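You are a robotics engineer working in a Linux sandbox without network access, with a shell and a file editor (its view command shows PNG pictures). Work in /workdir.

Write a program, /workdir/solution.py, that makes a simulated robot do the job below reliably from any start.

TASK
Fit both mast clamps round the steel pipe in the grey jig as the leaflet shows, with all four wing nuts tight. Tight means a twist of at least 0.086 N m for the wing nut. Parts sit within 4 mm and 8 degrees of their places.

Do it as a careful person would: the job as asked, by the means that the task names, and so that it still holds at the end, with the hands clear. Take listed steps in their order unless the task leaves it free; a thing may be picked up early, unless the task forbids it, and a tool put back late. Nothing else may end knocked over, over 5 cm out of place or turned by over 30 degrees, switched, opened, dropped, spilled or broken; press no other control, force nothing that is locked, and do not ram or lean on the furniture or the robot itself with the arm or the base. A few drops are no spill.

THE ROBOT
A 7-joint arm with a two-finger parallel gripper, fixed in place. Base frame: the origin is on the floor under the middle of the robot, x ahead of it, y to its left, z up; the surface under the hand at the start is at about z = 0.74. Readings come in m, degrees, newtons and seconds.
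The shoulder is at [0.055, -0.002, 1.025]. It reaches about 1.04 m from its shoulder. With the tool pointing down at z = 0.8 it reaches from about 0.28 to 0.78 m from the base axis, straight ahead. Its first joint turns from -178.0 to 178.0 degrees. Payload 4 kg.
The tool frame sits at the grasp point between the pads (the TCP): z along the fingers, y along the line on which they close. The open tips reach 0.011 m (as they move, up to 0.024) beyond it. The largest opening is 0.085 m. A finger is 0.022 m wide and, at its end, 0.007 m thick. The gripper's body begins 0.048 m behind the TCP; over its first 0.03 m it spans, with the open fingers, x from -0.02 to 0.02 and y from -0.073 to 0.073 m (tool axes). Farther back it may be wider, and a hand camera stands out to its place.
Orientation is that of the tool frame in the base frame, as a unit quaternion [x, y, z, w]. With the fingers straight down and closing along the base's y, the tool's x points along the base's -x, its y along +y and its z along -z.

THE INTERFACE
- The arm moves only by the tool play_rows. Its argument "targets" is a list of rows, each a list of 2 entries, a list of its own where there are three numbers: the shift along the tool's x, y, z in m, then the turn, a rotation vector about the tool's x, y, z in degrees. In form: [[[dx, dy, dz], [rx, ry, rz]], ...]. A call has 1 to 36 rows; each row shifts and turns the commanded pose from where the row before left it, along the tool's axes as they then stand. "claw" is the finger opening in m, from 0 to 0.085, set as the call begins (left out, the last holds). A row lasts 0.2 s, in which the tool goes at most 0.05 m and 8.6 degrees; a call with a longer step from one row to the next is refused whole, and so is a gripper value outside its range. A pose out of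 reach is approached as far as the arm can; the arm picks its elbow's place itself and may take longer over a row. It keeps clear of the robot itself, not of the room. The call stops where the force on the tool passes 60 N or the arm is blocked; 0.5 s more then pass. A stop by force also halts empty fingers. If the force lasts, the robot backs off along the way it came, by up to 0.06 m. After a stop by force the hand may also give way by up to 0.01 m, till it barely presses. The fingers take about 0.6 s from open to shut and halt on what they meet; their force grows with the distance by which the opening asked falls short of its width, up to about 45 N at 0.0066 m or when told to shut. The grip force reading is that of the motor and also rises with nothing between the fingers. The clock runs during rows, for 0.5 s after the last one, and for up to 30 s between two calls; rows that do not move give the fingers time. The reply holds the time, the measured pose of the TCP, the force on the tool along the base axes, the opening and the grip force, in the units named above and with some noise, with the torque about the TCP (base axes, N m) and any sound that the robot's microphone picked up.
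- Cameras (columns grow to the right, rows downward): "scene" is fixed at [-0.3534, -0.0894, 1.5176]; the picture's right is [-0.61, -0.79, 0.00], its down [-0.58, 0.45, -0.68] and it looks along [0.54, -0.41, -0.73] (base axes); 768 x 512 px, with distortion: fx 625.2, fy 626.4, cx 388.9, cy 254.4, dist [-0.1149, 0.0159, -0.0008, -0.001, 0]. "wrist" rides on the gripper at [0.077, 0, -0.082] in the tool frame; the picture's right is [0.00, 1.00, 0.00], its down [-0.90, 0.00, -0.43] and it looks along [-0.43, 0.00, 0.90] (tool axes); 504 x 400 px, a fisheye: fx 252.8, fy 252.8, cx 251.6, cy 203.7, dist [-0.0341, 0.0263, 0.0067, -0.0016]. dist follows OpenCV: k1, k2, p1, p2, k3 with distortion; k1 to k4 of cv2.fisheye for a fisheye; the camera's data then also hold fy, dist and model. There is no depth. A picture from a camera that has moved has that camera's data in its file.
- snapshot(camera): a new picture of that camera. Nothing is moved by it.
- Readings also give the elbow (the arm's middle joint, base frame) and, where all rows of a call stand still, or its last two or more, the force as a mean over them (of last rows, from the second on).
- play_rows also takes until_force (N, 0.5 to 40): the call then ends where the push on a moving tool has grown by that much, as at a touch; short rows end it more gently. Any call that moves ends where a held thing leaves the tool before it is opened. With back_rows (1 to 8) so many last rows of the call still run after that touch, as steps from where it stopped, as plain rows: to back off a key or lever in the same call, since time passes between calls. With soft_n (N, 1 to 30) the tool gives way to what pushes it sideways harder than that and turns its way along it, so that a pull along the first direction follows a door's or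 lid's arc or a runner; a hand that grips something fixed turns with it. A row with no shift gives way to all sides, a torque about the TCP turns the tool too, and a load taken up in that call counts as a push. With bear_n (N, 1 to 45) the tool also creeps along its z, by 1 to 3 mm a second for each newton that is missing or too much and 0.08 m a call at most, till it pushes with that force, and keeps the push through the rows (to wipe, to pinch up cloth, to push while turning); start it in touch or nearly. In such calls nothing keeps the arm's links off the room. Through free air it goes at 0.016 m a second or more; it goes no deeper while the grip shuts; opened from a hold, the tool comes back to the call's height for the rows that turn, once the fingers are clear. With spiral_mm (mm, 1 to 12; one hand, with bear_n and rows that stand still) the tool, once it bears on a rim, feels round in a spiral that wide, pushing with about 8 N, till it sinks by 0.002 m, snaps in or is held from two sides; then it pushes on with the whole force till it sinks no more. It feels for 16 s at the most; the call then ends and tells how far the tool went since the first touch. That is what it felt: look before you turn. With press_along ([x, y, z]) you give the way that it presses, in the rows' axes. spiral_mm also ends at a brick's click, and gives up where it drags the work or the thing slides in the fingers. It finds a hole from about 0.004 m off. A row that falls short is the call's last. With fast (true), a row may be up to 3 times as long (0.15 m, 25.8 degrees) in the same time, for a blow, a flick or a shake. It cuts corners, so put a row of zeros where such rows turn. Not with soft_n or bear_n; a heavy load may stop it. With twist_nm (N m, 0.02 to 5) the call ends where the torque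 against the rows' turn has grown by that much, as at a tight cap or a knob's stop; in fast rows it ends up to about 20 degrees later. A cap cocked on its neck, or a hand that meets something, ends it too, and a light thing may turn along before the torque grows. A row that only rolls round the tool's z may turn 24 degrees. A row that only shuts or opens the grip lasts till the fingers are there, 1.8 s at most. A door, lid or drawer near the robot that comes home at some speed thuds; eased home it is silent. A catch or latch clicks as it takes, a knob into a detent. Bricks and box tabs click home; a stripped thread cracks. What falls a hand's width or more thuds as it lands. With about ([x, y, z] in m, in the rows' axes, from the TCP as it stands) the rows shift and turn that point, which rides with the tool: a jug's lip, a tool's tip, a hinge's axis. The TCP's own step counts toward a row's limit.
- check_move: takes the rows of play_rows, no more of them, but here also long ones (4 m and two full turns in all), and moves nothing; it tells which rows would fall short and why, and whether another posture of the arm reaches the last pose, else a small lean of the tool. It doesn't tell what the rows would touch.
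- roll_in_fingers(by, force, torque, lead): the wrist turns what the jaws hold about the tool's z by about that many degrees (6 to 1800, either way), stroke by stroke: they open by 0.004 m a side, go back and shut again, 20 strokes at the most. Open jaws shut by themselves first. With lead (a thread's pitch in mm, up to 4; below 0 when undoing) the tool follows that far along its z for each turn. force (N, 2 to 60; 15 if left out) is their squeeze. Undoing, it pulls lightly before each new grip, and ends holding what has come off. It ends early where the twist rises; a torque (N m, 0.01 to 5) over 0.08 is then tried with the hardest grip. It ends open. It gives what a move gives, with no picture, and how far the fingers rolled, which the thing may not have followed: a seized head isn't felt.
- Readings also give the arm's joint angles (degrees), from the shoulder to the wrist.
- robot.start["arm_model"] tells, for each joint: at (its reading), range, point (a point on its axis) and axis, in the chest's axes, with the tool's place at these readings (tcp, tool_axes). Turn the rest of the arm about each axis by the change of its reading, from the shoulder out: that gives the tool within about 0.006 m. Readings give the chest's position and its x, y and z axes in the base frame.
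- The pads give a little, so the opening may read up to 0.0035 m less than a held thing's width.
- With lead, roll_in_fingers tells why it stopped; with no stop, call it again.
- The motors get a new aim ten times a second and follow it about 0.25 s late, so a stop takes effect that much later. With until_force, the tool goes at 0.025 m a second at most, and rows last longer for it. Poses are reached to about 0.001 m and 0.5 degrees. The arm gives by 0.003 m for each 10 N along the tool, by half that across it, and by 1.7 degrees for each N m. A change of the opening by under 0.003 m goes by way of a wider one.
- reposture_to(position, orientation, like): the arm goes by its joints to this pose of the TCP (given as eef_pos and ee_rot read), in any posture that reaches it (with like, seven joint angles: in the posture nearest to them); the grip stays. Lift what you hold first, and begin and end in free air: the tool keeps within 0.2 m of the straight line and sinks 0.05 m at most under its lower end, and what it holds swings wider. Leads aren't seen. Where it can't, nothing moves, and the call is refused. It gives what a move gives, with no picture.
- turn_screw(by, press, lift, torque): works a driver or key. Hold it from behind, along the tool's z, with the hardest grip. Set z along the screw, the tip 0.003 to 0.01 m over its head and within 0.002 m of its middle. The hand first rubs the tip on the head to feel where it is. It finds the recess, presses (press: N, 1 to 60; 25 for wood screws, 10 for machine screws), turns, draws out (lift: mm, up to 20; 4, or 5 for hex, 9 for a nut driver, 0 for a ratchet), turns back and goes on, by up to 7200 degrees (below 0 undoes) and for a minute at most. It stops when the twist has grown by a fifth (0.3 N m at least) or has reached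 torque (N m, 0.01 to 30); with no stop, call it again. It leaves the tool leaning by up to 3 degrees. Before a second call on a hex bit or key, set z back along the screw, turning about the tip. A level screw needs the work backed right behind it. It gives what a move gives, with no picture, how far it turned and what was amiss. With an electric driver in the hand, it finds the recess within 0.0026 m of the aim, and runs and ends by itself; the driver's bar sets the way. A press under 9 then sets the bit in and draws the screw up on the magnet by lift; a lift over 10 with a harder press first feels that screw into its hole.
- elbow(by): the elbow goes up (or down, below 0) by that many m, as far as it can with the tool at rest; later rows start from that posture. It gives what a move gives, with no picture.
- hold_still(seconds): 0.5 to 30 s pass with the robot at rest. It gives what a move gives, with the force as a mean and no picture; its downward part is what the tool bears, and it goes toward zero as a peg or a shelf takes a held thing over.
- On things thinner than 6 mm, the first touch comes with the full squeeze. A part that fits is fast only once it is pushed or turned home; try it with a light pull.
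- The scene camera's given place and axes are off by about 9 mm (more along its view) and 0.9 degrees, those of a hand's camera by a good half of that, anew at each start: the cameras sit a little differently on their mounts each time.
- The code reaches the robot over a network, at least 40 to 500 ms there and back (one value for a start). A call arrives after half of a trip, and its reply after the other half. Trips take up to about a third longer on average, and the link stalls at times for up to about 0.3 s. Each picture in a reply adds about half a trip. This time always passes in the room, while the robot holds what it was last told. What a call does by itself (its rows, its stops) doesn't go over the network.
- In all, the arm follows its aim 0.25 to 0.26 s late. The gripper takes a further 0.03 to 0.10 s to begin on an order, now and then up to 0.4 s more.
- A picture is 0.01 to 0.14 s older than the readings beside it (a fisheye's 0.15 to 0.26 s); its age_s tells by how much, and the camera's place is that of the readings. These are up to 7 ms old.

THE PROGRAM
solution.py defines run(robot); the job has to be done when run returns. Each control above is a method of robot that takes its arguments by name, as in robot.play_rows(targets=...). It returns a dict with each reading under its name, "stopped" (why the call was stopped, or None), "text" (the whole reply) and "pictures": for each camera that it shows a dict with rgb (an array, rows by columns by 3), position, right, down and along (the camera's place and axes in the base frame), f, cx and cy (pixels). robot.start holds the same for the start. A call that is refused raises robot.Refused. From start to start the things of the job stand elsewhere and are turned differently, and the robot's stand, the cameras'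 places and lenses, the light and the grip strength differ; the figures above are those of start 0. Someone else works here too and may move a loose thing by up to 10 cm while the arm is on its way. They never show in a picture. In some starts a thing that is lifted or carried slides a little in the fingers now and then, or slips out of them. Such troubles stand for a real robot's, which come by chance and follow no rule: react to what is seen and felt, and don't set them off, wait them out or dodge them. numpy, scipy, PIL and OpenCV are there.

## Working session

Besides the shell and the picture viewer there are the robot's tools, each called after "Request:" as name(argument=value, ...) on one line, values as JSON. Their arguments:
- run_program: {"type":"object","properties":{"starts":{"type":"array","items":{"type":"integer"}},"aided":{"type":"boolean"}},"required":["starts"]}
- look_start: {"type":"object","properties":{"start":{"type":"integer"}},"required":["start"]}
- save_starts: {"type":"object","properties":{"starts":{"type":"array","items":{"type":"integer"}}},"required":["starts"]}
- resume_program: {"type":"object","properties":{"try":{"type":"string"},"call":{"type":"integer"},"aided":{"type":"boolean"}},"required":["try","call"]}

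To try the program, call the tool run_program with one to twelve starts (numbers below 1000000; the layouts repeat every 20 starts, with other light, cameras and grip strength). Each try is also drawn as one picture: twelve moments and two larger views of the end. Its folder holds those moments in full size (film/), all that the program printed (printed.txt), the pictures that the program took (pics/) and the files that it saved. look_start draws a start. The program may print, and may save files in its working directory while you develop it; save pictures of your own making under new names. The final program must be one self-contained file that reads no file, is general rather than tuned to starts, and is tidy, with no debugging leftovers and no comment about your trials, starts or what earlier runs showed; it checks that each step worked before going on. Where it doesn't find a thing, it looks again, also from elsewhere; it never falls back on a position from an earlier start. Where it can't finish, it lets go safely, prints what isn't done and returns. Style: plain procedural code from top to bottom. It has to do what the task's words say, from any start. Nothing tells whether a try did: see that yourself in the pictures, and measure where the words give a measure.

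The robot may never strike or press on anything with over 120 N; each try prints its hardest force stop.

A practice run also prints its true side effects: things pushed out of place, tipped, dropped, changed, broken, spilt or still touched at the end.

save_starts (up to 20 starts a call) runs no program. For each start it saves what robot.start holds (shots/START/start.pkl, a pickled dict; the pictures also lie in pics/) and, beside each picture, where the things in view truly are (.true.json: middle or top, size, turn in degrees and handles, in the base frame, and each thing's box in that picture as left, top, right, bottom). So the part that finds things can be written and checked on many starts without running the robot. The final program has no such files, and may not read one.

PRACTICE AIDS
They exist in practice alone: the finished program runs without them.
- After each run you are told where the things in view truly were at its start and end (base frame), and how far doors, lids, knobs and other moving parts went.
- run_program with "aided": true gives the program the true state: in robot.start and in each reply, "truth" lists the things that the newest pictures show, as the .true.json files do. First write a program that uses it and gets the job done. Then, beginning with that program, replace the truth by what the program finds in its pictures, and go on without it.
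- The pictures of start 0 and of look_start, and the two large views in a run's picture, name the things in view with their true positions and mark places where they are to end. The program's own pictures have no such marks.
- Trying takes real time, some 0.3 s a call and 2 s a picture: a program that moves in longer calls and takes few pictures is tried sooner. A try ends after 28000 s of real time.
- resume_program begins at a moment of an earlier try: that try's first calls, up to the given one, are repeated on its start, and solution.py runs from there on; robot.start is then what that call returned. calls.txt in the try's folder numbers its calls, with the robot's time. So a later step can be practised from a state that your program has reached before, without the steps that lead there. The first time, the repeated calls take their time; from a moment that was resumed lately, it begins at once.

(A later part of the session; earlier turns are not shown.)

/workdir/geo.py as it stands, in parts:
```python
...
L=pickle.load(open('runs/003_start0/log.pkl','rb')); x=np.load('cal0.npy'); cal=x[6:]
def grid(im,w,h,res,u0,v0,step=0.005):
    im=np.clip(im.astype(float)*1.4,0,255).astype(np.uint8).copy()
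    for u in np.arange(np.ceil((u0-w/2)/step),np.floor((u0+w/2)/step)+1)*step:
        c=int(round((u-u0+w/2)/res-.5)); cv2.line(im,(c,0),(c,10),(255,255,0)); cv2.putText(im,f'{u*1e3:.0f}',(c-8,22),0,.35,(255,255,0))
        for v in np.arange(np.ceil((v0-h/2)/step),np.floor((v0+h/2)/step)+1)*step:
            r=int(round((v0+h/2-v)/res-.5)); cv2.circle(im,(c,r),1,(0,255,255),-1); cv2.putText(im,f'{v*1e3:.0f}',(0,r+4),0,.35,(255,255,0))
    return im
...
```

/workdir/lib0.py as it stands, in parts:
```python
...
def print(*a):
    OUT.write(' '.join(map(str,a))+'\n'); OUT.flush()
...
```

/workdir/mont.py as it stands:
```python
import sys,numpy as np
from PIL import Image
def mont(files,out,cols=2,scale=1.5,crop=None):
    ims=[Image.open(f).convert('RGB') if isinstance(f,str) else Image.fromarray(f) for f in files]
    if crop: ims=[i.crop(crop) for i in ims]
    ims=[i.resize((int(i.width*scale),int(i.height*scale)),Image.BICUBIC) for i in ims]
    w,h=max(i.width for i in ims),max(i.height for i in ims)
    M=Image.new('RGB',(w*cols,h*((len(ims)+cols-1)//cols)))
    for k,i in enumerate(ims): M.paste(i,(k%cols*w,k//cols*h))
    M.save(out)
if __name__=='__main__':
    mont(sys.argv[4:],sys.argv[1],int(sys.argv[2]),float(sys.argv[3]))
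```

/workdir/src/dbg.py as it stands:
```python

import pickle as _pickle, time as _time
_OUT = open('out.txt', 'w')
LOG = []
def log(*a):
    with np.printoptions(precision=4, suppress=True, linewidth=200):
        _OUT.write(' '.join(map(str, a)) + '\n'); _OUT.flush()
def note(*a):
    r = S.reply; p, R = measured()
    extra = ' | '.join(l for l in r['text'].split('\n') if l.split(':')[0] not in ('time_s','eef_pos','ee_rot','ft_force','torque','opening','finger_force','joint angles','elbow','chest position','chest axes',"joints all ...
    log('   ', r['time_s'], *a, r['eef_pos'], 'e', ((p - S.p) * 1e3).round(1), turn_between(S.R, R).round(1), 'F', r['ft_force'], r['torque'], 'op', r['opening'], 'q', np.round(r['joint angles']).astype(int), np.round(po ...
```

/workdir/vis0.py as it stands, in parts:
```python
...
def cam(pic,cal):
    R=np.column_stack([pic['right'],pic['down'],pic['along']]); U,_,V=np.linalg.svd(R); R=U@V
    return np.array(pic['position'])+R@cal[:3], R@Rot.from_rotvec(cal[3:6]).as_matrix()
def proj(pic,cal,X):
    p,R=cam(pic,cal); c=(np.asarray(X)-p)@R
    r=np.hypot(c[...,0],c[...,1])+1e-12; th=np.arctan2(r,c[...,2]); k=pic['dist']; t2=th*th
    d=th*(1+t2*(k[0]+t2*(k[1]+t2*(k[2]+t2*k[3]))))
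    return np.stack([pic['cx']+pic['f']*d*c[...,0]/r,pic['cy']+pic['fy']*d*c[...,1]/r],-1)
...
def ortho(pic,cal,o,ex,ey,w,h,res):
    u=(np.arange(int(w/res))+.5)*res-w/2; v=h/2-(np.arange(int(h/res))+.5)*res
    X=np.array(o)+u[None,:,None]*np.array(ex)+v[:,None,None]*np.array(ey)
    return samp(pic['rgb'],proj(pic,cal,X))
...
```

Request:
run_program(starts=[31,32,33,34,35,36,37,38,39], aided=true)

```text
start 31: the program ran to its end; ended at 123 s after 58 calls; force stops 0; side effects: none; picture: runs/017_start31/film.png
truly, at the start (base frame, m): grey clamp jig middle [0.523, 0.005, 0.773], turned -18.0 degrees; short steel pipe middle [0.705, 0.076, 0.764], turned 85.0 degrees; u-bolt middle [0.594, 0.355, 0.758], turned -177.0 degrees; pipe saddle middle [0.788, -0.354, 0.752], turned -2.0 degrees; u-bolt middle [0.599, 0.251, 0.758], turned -177.0 degrees; pipe saddle middle [0.701, -0.166, 0.754], turned 177.0 degrees; wing nut middle [0.56, -0.395, 0.75], turned 125.0 degrees; wing nut middle [0.573, -0.231, 0.754], turned -113.0 degrees; wing nut middle [0.664, -0.372, 0.754], turned 24.0 degrees; wing nut middle [0.491, -0.167, 0.75], turned 177.0 degrees; red pipe tray middle [0.642, 0.306, 0.749], turned -87.0 degrees
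truly, at the end (base frame, m): grey clamp jig middle [0.523, 0.005, 0.773], turned -18.0 degrees; short steel pipe middle [0.705, 0.076, 0.764], turned 85.0 degrees; u-bolt middle [0.594, 0.355, 0.758], turned -177.0 degrees; pipe saddle middle [0.788, -0.354, 0.752], turned -2.0 degrees; u-bolt middle [0.599, 0.251, 0.758], turned -177.0 degrees; pipe saddle middle [0.701, -0.166, 0.754], turned 177.0 degrees; wing nut middle [0.56, -0.395, 0.75], turned 125.0 degrees; wing nut middle [0.573, -0.231, 0.754], turned -113.0 degrees; wing nut middle [0.664, -0.372, 0.754], turned 24.0 degrees; wing nut middle [0.491, -0.167, 0.75], turned 177.0 degrees; red pipe tray middle [0.642, 0.306, 0.749], turned -87.0 degrees; teal t-shirt middle [0.777, 0.519, 0.777]; mast clamps leaflet middle [0.894, -0.018, 0.873], turned -92.0 degrees

start 32: the program ran to its end; ended at 147 s after 57 calls; force stops 0; side effects: none; picture: runs/017_start32/film.png
truly, at the start (base frame, m): grey clamp jig middle [0.437, 0.195, 0.773], turned -56.0 degrees; short steel pipe middle [0.593, 0.471, 0.77], turned -95.0 degrees; u-bolt middle [0.498, 0.532, 0.758], turned 175.0 degrees; pipe saddle middle [0.625, 0.095, 0.752], turned 22.0 degrees; u-bolt middle [0.488, 0.428, 0.758], turned 175.0 degrees; pipe saddle middle [0.592, -0.14, 0.756], turned -123.0 degrees; wing nut middle [0.64, 0.248, 0.75], turned 27.0 degrees; wing nut middle [0.619, 0.196, 0.75], turned 129.0 degrees; wing nut middle [0.676, -0.063, 0.75], turned -73.0 degrees; wing nut middle [0.572, 0.051, 0.75], turned 85.0 degrees; red pipe tray middle [0.539, 0.476, 0.749], turned -95.0 degrees
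truly, at the end (base frame, m): grey clamp jig middle [0.437, 0.195, 0.773], turned -56.0 degrees; short steel pipe middle [0.593, 0.471, 0.77], turned -95.0 degrees; u-bolt middle [0.498, 0.532, 0.758], turned 175.0 degrees; u-bolt middle [0.488, 0.428, 0.758], turned 175.0 degrees; pipe saddle middle [0.592, -0.14, 0.756], turned -123.0 degrees; wing nut middle [0.64, 0.248, 0.75], turned 27.0 degrees; red pipe tray middle [0.539, 0.476, 0.749], turned -95.0 degrees; teal t-shirt middle [0.677, 0.719, 0.777]; mast clamps leaflet middle [0.796, 0.297, 0.873], turned -96.0 degrees

start 33: the program ran to its end; ended at 146 s after 57 calls; force stops 0; side effects: none; picture: runs/017_start33/film.png
truly, at the start (base frame, m): grey clamp jig middle [0.531, 0.1, 0.773], turned -163.0 degrees; short steel pipe middle [0.671, 0.427, 0.77], turned -89.0 degrees; u-bolt middle [0.57, 0.477, 0.758], turned -179.0 degrees; pipe saddle middle [0.623, -0.121, 0.756], turned -10.0 degrees; u-bolt middle [0.572, 0.373, 0.758], turned -179.0 degrees; pipe saddle middle [0.438, -0.138, 0.752], turned 2.0 degrees; wing nut middle [0.72, 0.22, 0.75], turned -89.0 degrees; wing nut middle [0.724, -0.206, 0.75], turned 33.0 degrees; wing nut middle [0.637, -0.216, 0.754], turned 61.0 degrees; wing nut middle [0.463, -0.039, 0.75], turned -104.0 degrees
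truly, at the end (base frame, m): grey clamp jig middle [0.531, 0.1, 0.773], turned -163.0 degrees; short steel pipe middle [0.671, 0.427, 0.77], turned -89.0 degrees; u-bolt middle [0.57, 0.477, 0.758], turned -179.0 degrees; pipe saddle middle [0.623, -0.121, 0.756], turned -10.0 degrees; u-bolt middle [0.572, 0.373, 0.758], turned -179.0 degrees; pipe saddle middle [0.438, -0.138, 0.752], turned 2.0 degrees; wing nut middle [0.72, 0.22, 0.75], turned -89.0 degrees; wing nut middle [0.724, -0.206, 0.75], turned 33.0 degrees; wing nut middle [0.637, -0.216, 0.754], turned 61.0 degrees; wing nut middle [0.463, -0.039, 0.75], turned -104.0 degrees; red pipe tray middle [0.617, 0.426, 0.749], turned -89.0 degrees; teal t-shirt middle [0.727, 0.669, 0.777]

start 34: the program ran to its end; ended at 144 s after 57 calls; force stops 0; side effects: none; picture: runs/017_start34/film.png
truly, at the start (base frame, m): grey clamp jig middle [0.317, 0.356, 0.773], turned 131.0 degrees; short steel pipe middle [0.092, 0.527, 0.764], turned 151.0 degrees; u-bolt middle [0.126, 0.684, 0.758], turned -135.0 degrees; pipe saddle middle [0.423, 0.236, 0.754], turned 143.0 degrees; u-bolt middle [0.199, 0.61, 0.758], turned -135.0 degrees; pipe saddle middle [0.677, 0.309, 0.755], turned 131.0 degrees; wing nut middle [0.66, 0.211, 0.754], turned -115.0 degrees; wing nut middle [0.641, 0.098, 0.75], turned -141.0 degrees; wing nut middle [0.51, 0.369, 0.75], turned 82.0 degrees; wing nut middle [0.488, 0.206, 0.75], turned -14.0 degrees; red saddle tray middle [0.593, 0.267, 0.746], turned -45.0 degrees
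truly, at the end (base frame, m): grey clamp jig middle [0.317, 0.356, 0.773], turned 131.0 degrees; short steel pipe middle [0.049, 0.564, 0.764], turned 150.0 degrees; u-bolt middle [0.126, 0.684, 0.758], turned -135.0 degrees; pipe saddle middle [0.423, 0.236, 0.754], turned 143.0 degrees; u-bolt middle [0.199, 0.61, 0.758], turned -135.0 degrees; pipe saddle middle [0.677, 0.309, 0.755], turned 131.0 degrees; wing nut middle [0.66, 0.211, 0.754], turned -115.0 degrees; wing nut middle [0.641, 0.098, 0.75], turned -141.0 degrees; wing nut middle [0.51, 0.369, 0.75], turned 82.0 degrees; wing nut middle [0.488, 0.206, 0.75], turned -14.0 degrees; red pipe tray middle [0.195, 0.679, 0.749], turned -45.0 degrees

start 35: the program ran to its end; ended at 132 s after 58 calls; force stops 0; side effects: none; picture: runs/017_start35/film.png
truly, at the start (base frame, m): grey clamp jig middle [0.655, 0.048, 0.773], turned -6.0 degrees; short steel pipe middle [0.798, 0.281, 0.77], turned -73.0 degrees; u-bolt middle [0.686, 0.302, 0.758], turned -163.0 degrees; pipe saddle middle [0.595, -0.252, 0.752], turned -44.0 degrees; u-bolt middle [0.716, 0.203, 0.758], turned -163.0 degrees; pipe saddle middle [0.621, -0.437, 0.752], turned 42.0 degrees; wing nut middle [0.862, -0.118, 0.75], turned 82.0 degrees; wing nut middle [0.729, -0.234, 0.754], turned 83.0 degrees; wing nut middle [0.638, -0.073, 0.75], turned 31.0 degrees; wing nut middle [0.577, -0.166, 0.75], turned -115.0 degrees; red saddle tray middle [0.77, -0.293, 0.746], turned -93.0 degrees
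truly, at the end (base frame, m): grey clamp jig middle [0.655, 0.048, 0.773], turned -6.0 degrees; short steel pipe middle [0.798, 0.281, 0.77], turned -73.0 degrees; u-bolt middle [0.686, 0.302, 0.758], turned -163.0 degrees; u-bolt middle [0.716, 0.203, 0.758], turned -163.0 degrees; pipe saddle middle [0.621, -0.437, 0.752], turned 42.0 degrees; wing nut middle [0.862, -0.118, 0.75], turned 82.0 degrees; wing nut middle [0.729, -0.234, 0.754], turned 83.0 degrees; wing nut middle [0.638, -0.073, 0.75], turned 31.0 degrees; wing nut middle [0.577, -0.166, 0.75], turned -115.0 degrees; red pipe tray middle [0.745, 0.266, 0.749], turned -73.0 degrees; teal t-shirt middle [0.877, 0.519, 0.777]; mast clamps leaflet middle [0.993, -0.005, 0.873], turned -91.0 degrees

start 36: the program ran to its end; ended at 137 s after 57 calls; force stops 0; side effects: none; picture: runs/017_start36/film.png
truly, at the start (base frame, m): grey clamp jig middle [0.466, 0.215, 0.773], turned 113.0 degrees; short steel pipe middle [0.615, 0.463, 0.77], turned -93.0 degrees; u-bolt middle [0.516, 0.519, 0.758], turned 177.0 degrees; pipe saddle middle [0.585, -0.081, 0.756], turned 158.0 degrees; u-bolt middle [0.512, 0.415, 0.758], turned 177.0 degrees; pipe saddle middle [0.402, -0.162, 0.752], turned 27.0 degrees; wing nut middle [0.605, -0.171, 0.754], turned -142.0 degrees; wing nut middle [0.696, -0.029, 0.75], turned 57.0 degrees; wing nut middle [0.646, 0.119, 0.75], turned 82.0 degrees; wing nut middle [0.413, -0.004, 0.75], turned 146.0 degrees; red pipe tray middle [0.56, 0.465, 0.749], turned -93.0 degrees
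truly, at the end (base frame, m): grey clamp jig middle [0.466, 0.215, 0.773], turned 113.0 degrees; short steel pipe middle [0.615, 0.463, 0.77], turned -93.0 degrees; u-bolt middle [0.516, 0.519, 0.758], turned 177.0 degrees; pipe saddle middle [0.585, -0.081, 0.756], turned 158.0 degrees; u-bolt middle [0.512, 0.415, 0.758], turned 177.0 degrees; pipe saddle middle [0.402, -0.162, 0.752], turned 27.0 degrees; wing nut middle [0.605, -0.171, 0.754], turned -142.0 degrees; wing nut middle [0.696, -0.029, 0.75], turned 57.0 degrees; wing nut middle [0.646, 0.119, 0.75], turned 82.0 degrees; wing nut middle [0.413, -0.004, 0.75], turned 146.0 degrees; red pipe tray middle [0.56, 0.465, 0.749], turned -93.0 degrees; teal t-shirt middle [0.677, 0.719, 0.777]

start 37: the program ran to its end; ended at 129 s after 58 calls; force stops 0; side effects: none; picture: runs/017_start37/film.png
truly, at the start (base frame, m): grey clamp jig middle [0.534, -0.016, 0.773], turned -33.0 degrees; short steel pipe middle [0.649, 0.289, 0.77], turned -88.0 degrees; u-bolt middle [0.547, 0.337, 0.758], turned -178.0 degrees; pipe saddle middle [0.659, -0.304, 0.756], turned -70.0 degrees; u-bolt middle [0.551, 0.233, 0.758], turned -178.0 degrees; pipe saddle middle [0.432, -0.189, 0.752], turned 121.0 degrees; wing nut middle [0.691, -0.082, 0.75], turned -179.0 degrees; wing nut middle [0.471, -0.317, 0.75], turned -68.0 degrees; wing nut middle [0.681, -0.155, 0.75], turned -17.0 degrees; wing nut middle [0.747, -0.328, 0.75], turned 39.0 degrees; red pipe tray middle [0.595, 0.287, 0.749], turned -88.0 degrees
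truly, at the end (base frame, m): grey clamp jig middle [0.534, -0.016, 0.773], turned -33.0 degrees; short steel pipe middle [0.649, 0.289, 0.77], turned -88.0 degrees; u-bolt middle [0.547, 0.337, 0.758], turned -178.0 degrees; pipe saddle middle [0.659, -0.304, 0.756], turned -70.0 degrees; u-bolt middle [0.551, 0.233, 0.758], turned -178.0 degrees; pipe saddle middle [0.432, -0.189, 0.752], turned 121.0 degrees; wing nut middle [0.691, -0.082, 0.75], turned -179.0 degrees; wing nut middle [0.471, -0.317, 0.75], turned -68.0 degrees; wing nut middle [0.681, -0.155, 0.75], turned -17.0 degrees; wing nut middle [0.747, -0.328, 0.75], turned 39.0 degrees; red pipe tray middle [0.595, 0.287, 0.749], turned -88.0 degrees; teal t-shirt middle [0.727, 0.519, 0.777]

start 38: the program ran to its end; ended at 126 s after 58 calls; force stops 0; side effects: none; picture: runs/017_start38/film.png
truly, at the start (base frame, m): grey clamp jig middle [0.593, -0.128, 0.773], turned -90.0 degrees; short steel pipe middle [0.642, 0.185, 0.77], turned -79.0 degrees; u-bolt middle [0.533, 0.217, 0.758], turned -169.0 degrees; pipe saddle middle [0.403, -0.372, 0.752], turned 31.0 degrees; u-bolt middle [0.553, 0.115, 0.758], turned -169.0 degrees; pipe saddle middle [0.623, -0.456, 0.756], turned 88.0 degrees; wing nut middle [0.522, 0.013, 0.75], turned 30.0 degrees; wing nut middle [0.76, -0.327, 0.75], turned 4.0 degrees; wing nut middle [0.47, -0.266, 0.75], turned 45.0 degrees; wing nut middle [0.482, -0.382, 0.75], turned 16.0 degrees; red saddle tray middle [0.608, -0.38, 0.746], turned -90.0 degrees
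truly, at the end (base frame, m): grey clamp jig middle [0.593, -0.128, 0.773], turned -90.0 degrees; short steel pipe middle [0.642, 0.185, 0.77], turned -79.0 degrees; u-bolt middle [0.533, 0.217, 0.758], turned -169.0 degrees; u-bolt middle [0.553, 0.115, 0.758], turned -169.0 degrees; pipe saddle middle [0.623, -0.456, 0.756], turned 88.0 degrees; wing nut middle [0.522, 0.013, 0.75], turned 30.0 degrees; wing nut middle [0.76, -0.327, 0.75], turned 4.0 degrees; wing nut middle [0.47, -0.266, 0.75], turned 45.0 degrees; wing nut middle [0.482, -0.382, 0.75], turned 16.0 degrees; red pipe tray middle [0.588, 0.175, 0.749], turned -79.0 degrees; teal t-shirt middle [0.727, 0.419, 0.777]; mast clamps leaflet middle [0.825, -0.06, 0.873], turned -89.0 degrees

start 39: the program ran to its end; ended at 129 s after 58 calls; force stops 0; side effects: none; picture: runs/017_start39/film.png
truly, at the start (base frame, m): grey clamp jig middle [0.514, -0.013, 0.773], turned 180.0 degrees; short steel pipe middle [0.662, 0.311, 0.77], turned -85.0 degrees; u-bolt middle [0.557, 0.353, 0.758], turned -175.0 degrees; pipe saddle middle [0.666, -0.185, 0.756], turned -90.0 degrees; u-bolt middle [0.566, 0.25, 0.758], turned -175.0 degrees; pipe saddle middle [0.494, -0.27, 0.752], turned 165.0 degrees; wing nut middle [0.704, 0.046, 0.75], turned 60.0 degrees; wing nut middle [0.593, -0.273, 0.754], turned -133.0 degrees; wing nut middle [0.695, -0.229, 0.754], turned -148.0 degrees; wing nut middle [0.591, -0.387, 0.75], turned 167.0 degrees; mast clamps leaflet middle [0.846, 0.052, 0.873], turned -92.0 degrees; red saddle tray middle [0.628, -0.23, 0.746], turned -90.0 degrees; red pipe tray middle [0.607, 0.306, 0.749], turned -85.0 degrees
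truly, at the end (base frame, m): grey clamp jig middle [0.514, -0.013, 0.773], turned 180.0 degrees; short steel pipe middle [0.662, 0.311, 0.77], turned -85.0 degrees; u-bolt middle [0.557, 0.353, 0.758], turned -175.0 degrees; pipe saddle middle [0.666, -0.185, 0.756], turned -90.0 degrees; u-bolt middle [0.566, 0.25, 0.758], turned -175.0 degrees; pipe saddle middle [0.494, -0.27, 0.752], turned 165.0 degrees; wing nut middle [0.704, 0.046, 0.75], turned 60.0 degrees; wing nut middle [0.593, -0.273, 0.754], turned -133.0 degrees; red pipe tray middle [0.607, 0.306, 0.749], turned -85.0 degrees; teal t-shirt middle [0.727, 0.569, 0.777]; mast clamps leaflet middle [0.846, 0.052, 0.873], turned -92.0 degrees
```

```bash
cd /workdir
grep -h '^goto' runs/01[567]*/out.txt | grep -v None | sort | uniq -c; for d in runs/01[567]*; do echo $d $(grep -c '^thing' $d/out.txt) $(grep '^thing' $d/out.txt | awk '$2>25' | cut -c1-90 | grep -v -e shirt -e box -e tray -e leaflet| tr '\n' ' '); done;  grep -h '^thing' runs/01[567]*/out.txt | grep -v -e 'wing nut' -e u-bolt -e saddle -e pipe -e jig -e leaflet | cut -c1-220 | head -12
```

```text
runs/015_start23 15 thing 58.1 {'name': 'blue shorts', 'centre': [0.782, -0.459, 0.772], 'corners': [[0.861, -
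runs/015_start25 16 thing 64.9 {'name': 'blue shorts', 'centre': [0.882, -0.509, 0.772], 'corners': [[0.961, - thing 90.8 {'name': 'sealed clamp carton', 'centre': [1.168, -0.625, 0.795], 'size': [0.15
runs/016_start20 15 thing 62.0 {'name': 'blue shorts', 'centre': [-0.359, -0.732, 0.772], 'corners': [[-0.269,
runs/016_start21 15 thing 60.7 {'name': 'blue shorts', 'centre': [0.832, -0.609, 0.772], 'corners': [[0.911, -
runs/016_start22 16 thing 60.2 {'name': 'blue shorts', 'centre': [0.782, -0.609, 0.772], 'corners': [[0.861, - thing 79.3 {'name': 'sealed clamp carton', 'centre': [1.068, -0.725, 0.795], 'size': [0.15
runs/016_start24 15 thing 56.7 {'name': 'blue shorts', 'centre': [0.832, -0.559, 0.772], 'corners': [[0.911, -
runs/016_start26 15 thing 61.4 {'name': 'blue shorts', 'centre': [0.782, -0.509, 0.772], 'corners': [[0.861, -
runs/016_start27 15 thing 58.1 {'name': 'blue shorts', 'centre': [0.782, -0.559, 0.772], 'corners': [[0.861, -
runs/016_start28 16 thing 58.1 {'name': 'blue shorts', 'centre': [0.782, -0.509, 0.772], 'corners': [[0.861, - thing 80.4 {'name': 'sealed clamp carton', 'centre': [1.068, -0.625, 0.795], 'size': [0.15
runs/016_start29 16 thing 55.2 {'name': 'blue shorts', 'centre': [0.782, -0.609, 0.772], 'corners': [[0.861, - thing 83.2 {'name': 'sealed clamp carton', 'centre': [1.068, -0.725, 0.795], 'size': [0.15
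runs/016_start30 15 thing 55.4 {'name': 'blue shorts', 'centre': [0.732, -0.659, 0.772], 'corners': [[0.811, -
runs/017_start31 16 thing 53.6 {'name': 'blue shorts', 'centre': [0.782, -0.509, 0.772], 'corners': [[0.861, - thing 76.3 {'name': 'sealed clamp carton', 'centre': [1.068, -0.625, 0.795], 'size': [0.15
runs/017_start32 15
runs/017_start33 15
runs/017_start34 16 thing 138.7 {'name': 'short steel pipe', 'centre': [0.049, 0.564, 0.764], 'size': [0.18, 0
runs/017_start35 15 thing 57.9 {'name': 'blue shorts', 'centre': [0.882, -0.509, 0.772], 'corners': [[0.961, -
runs/017_start36 15
runs/017_start37 16 thing 55.7 {'name': 'blue shorts', 'centre': [0.732, -0.509, 0.772], 'corners': [[0.811, - thing 89.7 {'name': 'sealed clamp carton', 'centre': [1.018, -0.625, 0.795], 'size': [0.15
runs/017_start38 15 thing 62.3 {'name': 'blue shorts', 'centre': [0.732, -0.609, 0.772], 'corners': [[0.811, -
runs/017_start39 15
thing 33.0 {'name': 'teal t-shirt', 'centre': [0.777, 0.569, 0.777], 'corners': [[0.693, 0.614, 0.744], [0.673, 0.498, 0.745], [0.799, 0.49, 0.748], [0.883, 0.622, 0.746]], 'top_z': 0.864}
thing 58.1 {'name': 'blue shorts', 'centre': [0.782, -0.459, 0.772], 'corners': [[0.861, -0.369, 0.743], [0.725, -0.371, 0.745], [0.711, -0.535, 0.755], [0.887, -0.508, 0.753]], 'top_z': 0.855}
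thing 64.9 {'name': 'blue shorts', 'centre': [0.882, -0.509, 0.772], 'corners': [[0.961, -0.419, 0.743], [0.825, -0.421, 0.745], [0.811, -0.585, 0.755], [0.987, -0.558, 0.753]], 'top_z': 0.855}
thing 90.8 {'name': 'sealed clamp carton', 'centre': [1.168, -0.625, 0.795], 'size': [0.15, 0.13, 0.11], 'yaw': -99.0, 'tilt': 0, 'foot_top_z': [0.74, 0.85]}
thing 121.6 {'name': 'teal t-shirt', 'centre': [0.877, 0.519, 0.777], 'corners': [[0.793, 0.564, 0.744], [0.773, 0.448, 0.745], [0.899, 0.44, 0.748], [0.983, 0.572, 0.746]], 'top_z': 0.864}
thing 62.0 {'name': 'blue shorts', 'centre': [-0.359, -0.732, 0.772], 'corners': [[-0.269, -0.811, 0.743], [-0.271, -0.675, 0.745], [-0.435, -0.661, 0.755], [-0.408, -0.837, 0.753]], 'top_z': 0.855}
thing 126.7 {'name': 'teal t-shirt', 'centre': [0.669, -0.727, 0.777], 'corners': [[0.714, -0.643, 0.744], [0.598, -0.623, 0.745], [0.59, -0.749, 0.748], [0.722, -0.833, 0.746]], 'top_z': 0.864}
thing 60.7 {'name': 'blue shorts', 'centre': [0.832, -0.609, 0.772], 'corners': [[0.911, -0.519, 0.743], [0.775, -0.521, 0.745], [0.761, -0.685, 0.755], [0.937, -0.658, 0.753]], 'top_z': 0.855}
thing 120.1 {'name': 'teal t-shirt', 'centre': [0.827, 0.419, 0.777], 'corners': [[0.743, 0.464, 0.744], [0.723, 0.348, 0.745], [0.849, 0.34, 0.748], [0.933, 0.472, 0.746]], 'top_z': 0.864}
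thing 60.2 {'name': 'blue shorts', 'centre': [0.782, -0.609, 0.772], 'corners': [[0.861, -0.519, 0.743], [0.725, -0.521, 0.745], [0.711, -0.685, 0.755], [0.887, -0.658, 0.753]], 'top_z': 0.855}
thing 79.3 {'name': 'sealed clamp carton', 'centre': [1.068, -0.725, 0.795], 'size': [0.15, 0.13, 0.11], 'yaw': -99.0, 'tilt': 0, 'foot_top_z': [0.74, 0.85]}
thing 115.7 {'name': 'teal t-shirt', 'centre': [0.777, 0.419, 0.777], 'corners': [[0.693, 0.464, 0.744], [0.673, 0.348, 0.745], [0.799, 0.34, 0.748], [0.883, 0.472, 0.746]], 'top_z': 0.864}
```

```bash
cd /workdir
cat > ds.py <<'EOF'
import pickle,glob,numpy as np
def load(k):
    return pickle.load(open(glob.glob(f'/workdir/runs/01[567]_start{20+k}/log.pkl')[0],'rb'))
def things(L):
    T=[]
    for l in L:
        for t in l['truth'] or []:
            if not [o for o in T if o['name']==t['name'] and np.linalg.norm(np.array(o['centre'])-t['centre'])<.02]: T.append(t)
    return T
EOF
python -c "
from ds import *
from mont import mont
I=[]
for k in (1,5,9,14): I+=[l['pic']['rgb'] for l in load(k) if l['name']=='survey']
mont(I,'pics/a.png',4,1)
for k in range(20): print(k,load(k)[0]['r']['joint angles'])
"
```

```text
0 [-123.4, 14.1, 0.3, 91.1, -0.1, 74.9, -56.3]
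1 [124.0, -44.6, 80.6, 92.4, 44.1, 94.8, 137.5]
2 [32.6, 14.4, -10.6, 83.7, 2.6, 82.1, 136.8]
3 [-16.5, 15.9, -51.1, 89.5, 12.4, 80.6, 144.4]
4 [-7.3, 19.0, 37.6, 78.9, -11.5, 85.9, -135.8]
5 [126.3, -45.0, 79.9, 92.1, 44.4, 95.6, 135.0]
6 [-55.0, 16.0, 0.0, 86.7, 0.0, 77.3, -125.0]
7 [49.5, 15.2, -1.9, 84.5, 0.5, 80.3, 128.6]
8 [20.4, 29.1, 44.0, 81.1, -20.3, 77.7, -155.8]
9 [-34.5, 24.4, 10.1, 86.5, -4.4, 69.5, -134.7]
10 [8.9, 15.4, 33.5, 88.7, -8.6, 78.5, -154.6]
11 [-16.3, 20.1, -44.3, 94.3, 14.6, 71.5, 149.1]
12 [57.9, 18.8, -0.6, 83.9, 0.2, 77.2, 121.5]
13 [44.8, 9.9, -2.1, 92.1, 0.4, 78.1, 133.0]
14 [34.7, 15.3, -9.6, 88.3, 2.6, 76.6, 135.4]
15 [38.6, 42.4, 83.7, 91.8, -42.4, 84.4, -132.0]
16 [42.5, 24.3, -7.5, 80.3, 3.2, 75.6, 129.9]
17 [-1.6, 16.1, -33.2, 87.6, 8.9, 78.9, 147.7]
18 [-16.8, 13.4, 23.3, 83.1, -5.3, 84.6, -139.9]
19 [-34.3, 41.6, -69.3, 78.4, 38.5, 85.4, 147.5]
```

View /workdir/pics/a.png

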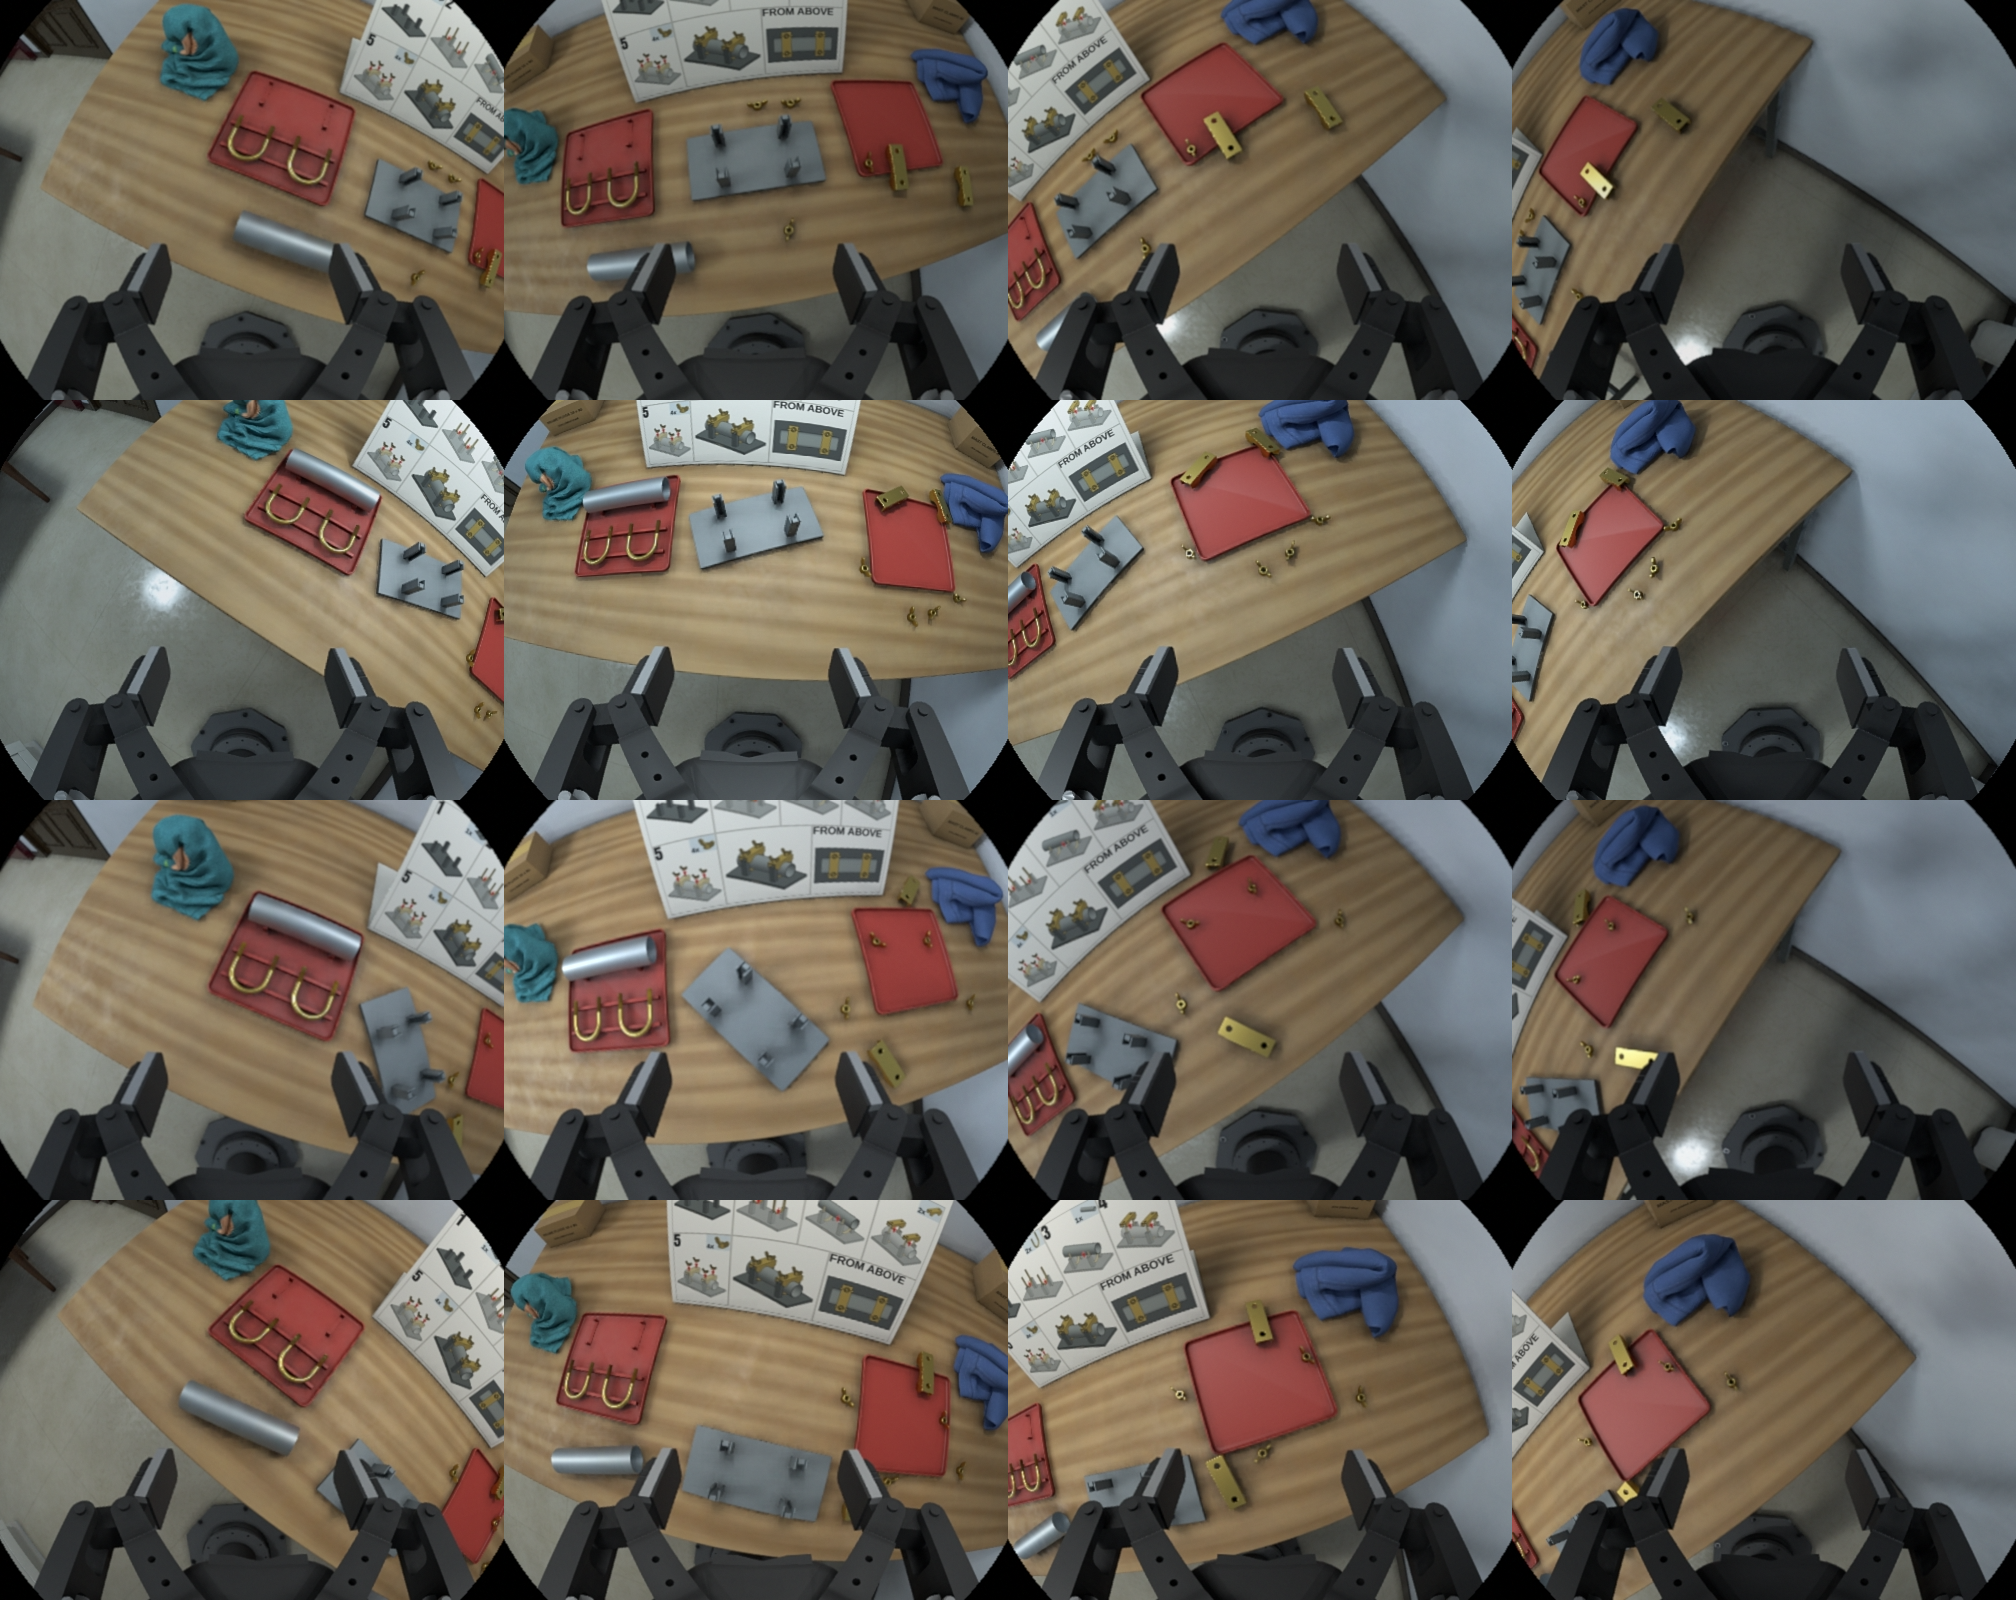

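```bash
cd /workdir; cat > t3.py <<'EOF'
from ds import *
from vis0 import *
from mont import mont
import sys
I=[];J=[]
for k in range(20):
    for l in load(k):
        if l['name']=='wing nut': I.append(ortho(l['pic'],np.zeros(6),l['thing']['centre'],[1,0,0],[0,1,0],.07,.07,.0005))
        if l['name']=='pipe saddle': J.append(ortho(l['pic'],np.zeros(6),l['thing']['centre'],[1,0,0],[0,1,0],.12,.12,.12/140))
mont(I[1::2][:70]+J[1::2][:40]+J[::2][:16],'pics/a.png',14,1)
EOF
python t3.py
```

```text
(no output)
```

View /workdir/pics/a.png

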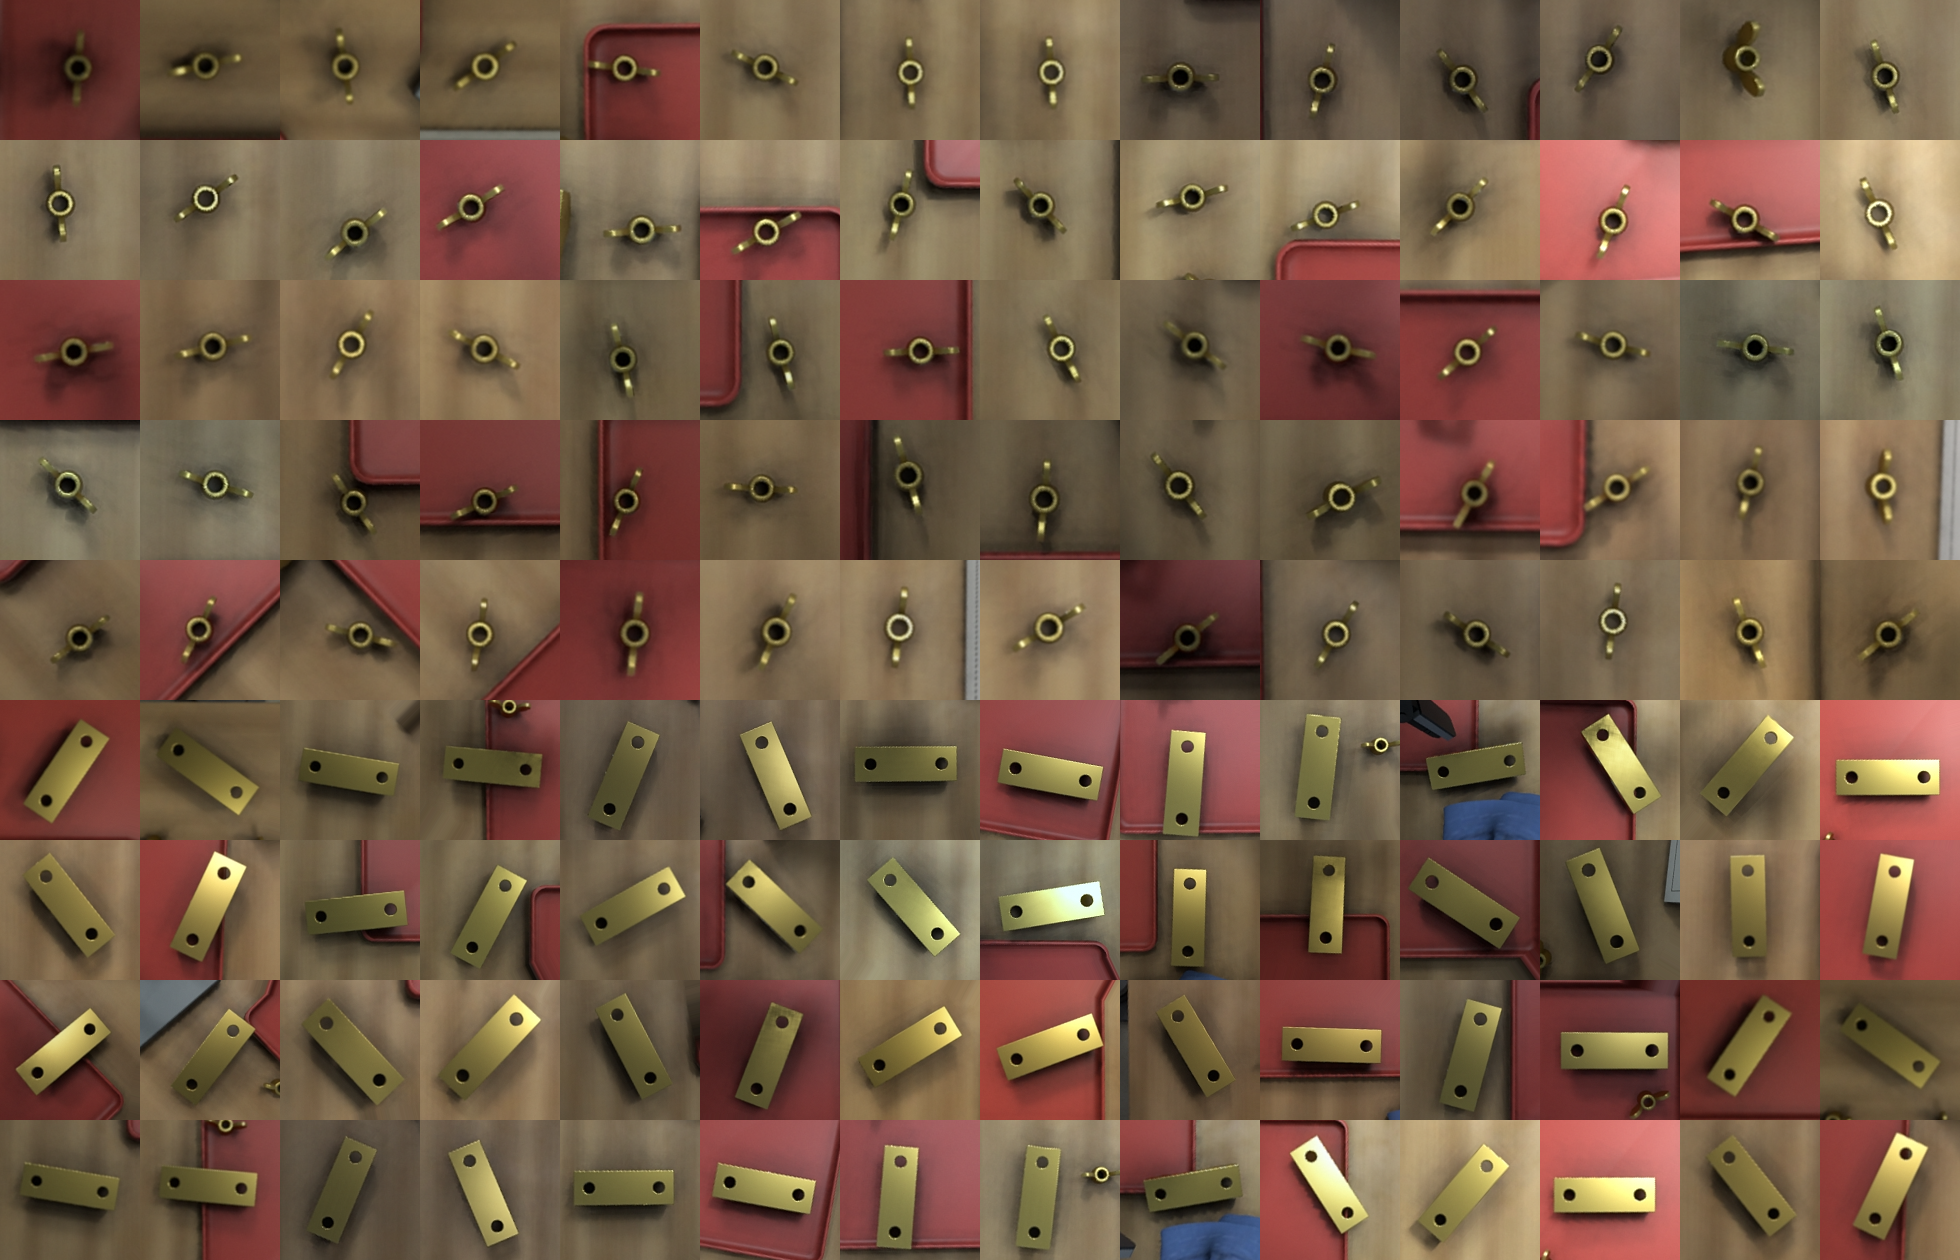

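```bash
cd /workdir; cat > t4.py <<'EOF'
from geo import *
import pickle
off=np.array([.00075,.0012,0])
def best(name,center,normal,Ls):
    o=[]
    for l in Ls:
        if l['pic'].get('model')!='fisheye': continue
        p,_=cam(l['pic'],cal); v=p-center; uv=proj(l['pic'],cal,center)
        if 30<uv[0]<470 and 20<uv[1]<240: o.append((abs(v@normal)/np.linalg.norm(v)**2,id(l),l))
    return sorted(o)[::-1]
def G(l,o,e1,e2,w,h,res,v0=0): return grid(ortho(l['pic'],cal,o+v0*e2,e1,e2,w,h,res),w,h,res,0,v0)
def d(a): return np.array([np.cos(np.radians(a)),np.sin(np.radians(a)),0])
I=[]
for c,yaw in (([-.094,-.47,.7411],13),([.004,-.477,.7411],99)):
    c=np.array(c)+off; b=best('nut',c,d(yaw+90),L)
    for s,_,l in b[:1]: print(s,l['name']); I.append(G(l,c,d(yaw),ez,.05,.04,.00008,.01))
c=np.array([-.045,-.403,.7411])+off
for s,_,l in best('s',c,d(54),L)[:1]:
    sg=np.sign((cam(l['pic'],cal)[0]-c)@d(54)); I.append(G(l,c+sg*.014*d(54),d(144),ez,.1,.08,.00016,.01))
c=np.array([.439,-.599,.7411])+off
I.append(grid(ortho(L[12]['pic'],cal,c+.013*ez,d(10),d(100),.25,.2,.0004),.25,.2,.0004,0,0,.02))
I.append(grid(ortho(L[13]['pic'],cal,c+.013*ez+.08*d(10)+.07*d(100),d(10),d(100),.1,.08,.00016),.1,.08,.00016,.08,.07,.005))
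I.append(grid(ortho(L[12]['pic'],cal,c+.017*ez-.053*d(10)+.045*d(100),d(10),d(100),.125,.1,.0002),.125,.1,.0002,0,0,.01))
mont(I,'pics/a.png',3,1)
EOF
python t4.py
```

```text
2.410834658193596 nut
2.9014159619782167 nut
```

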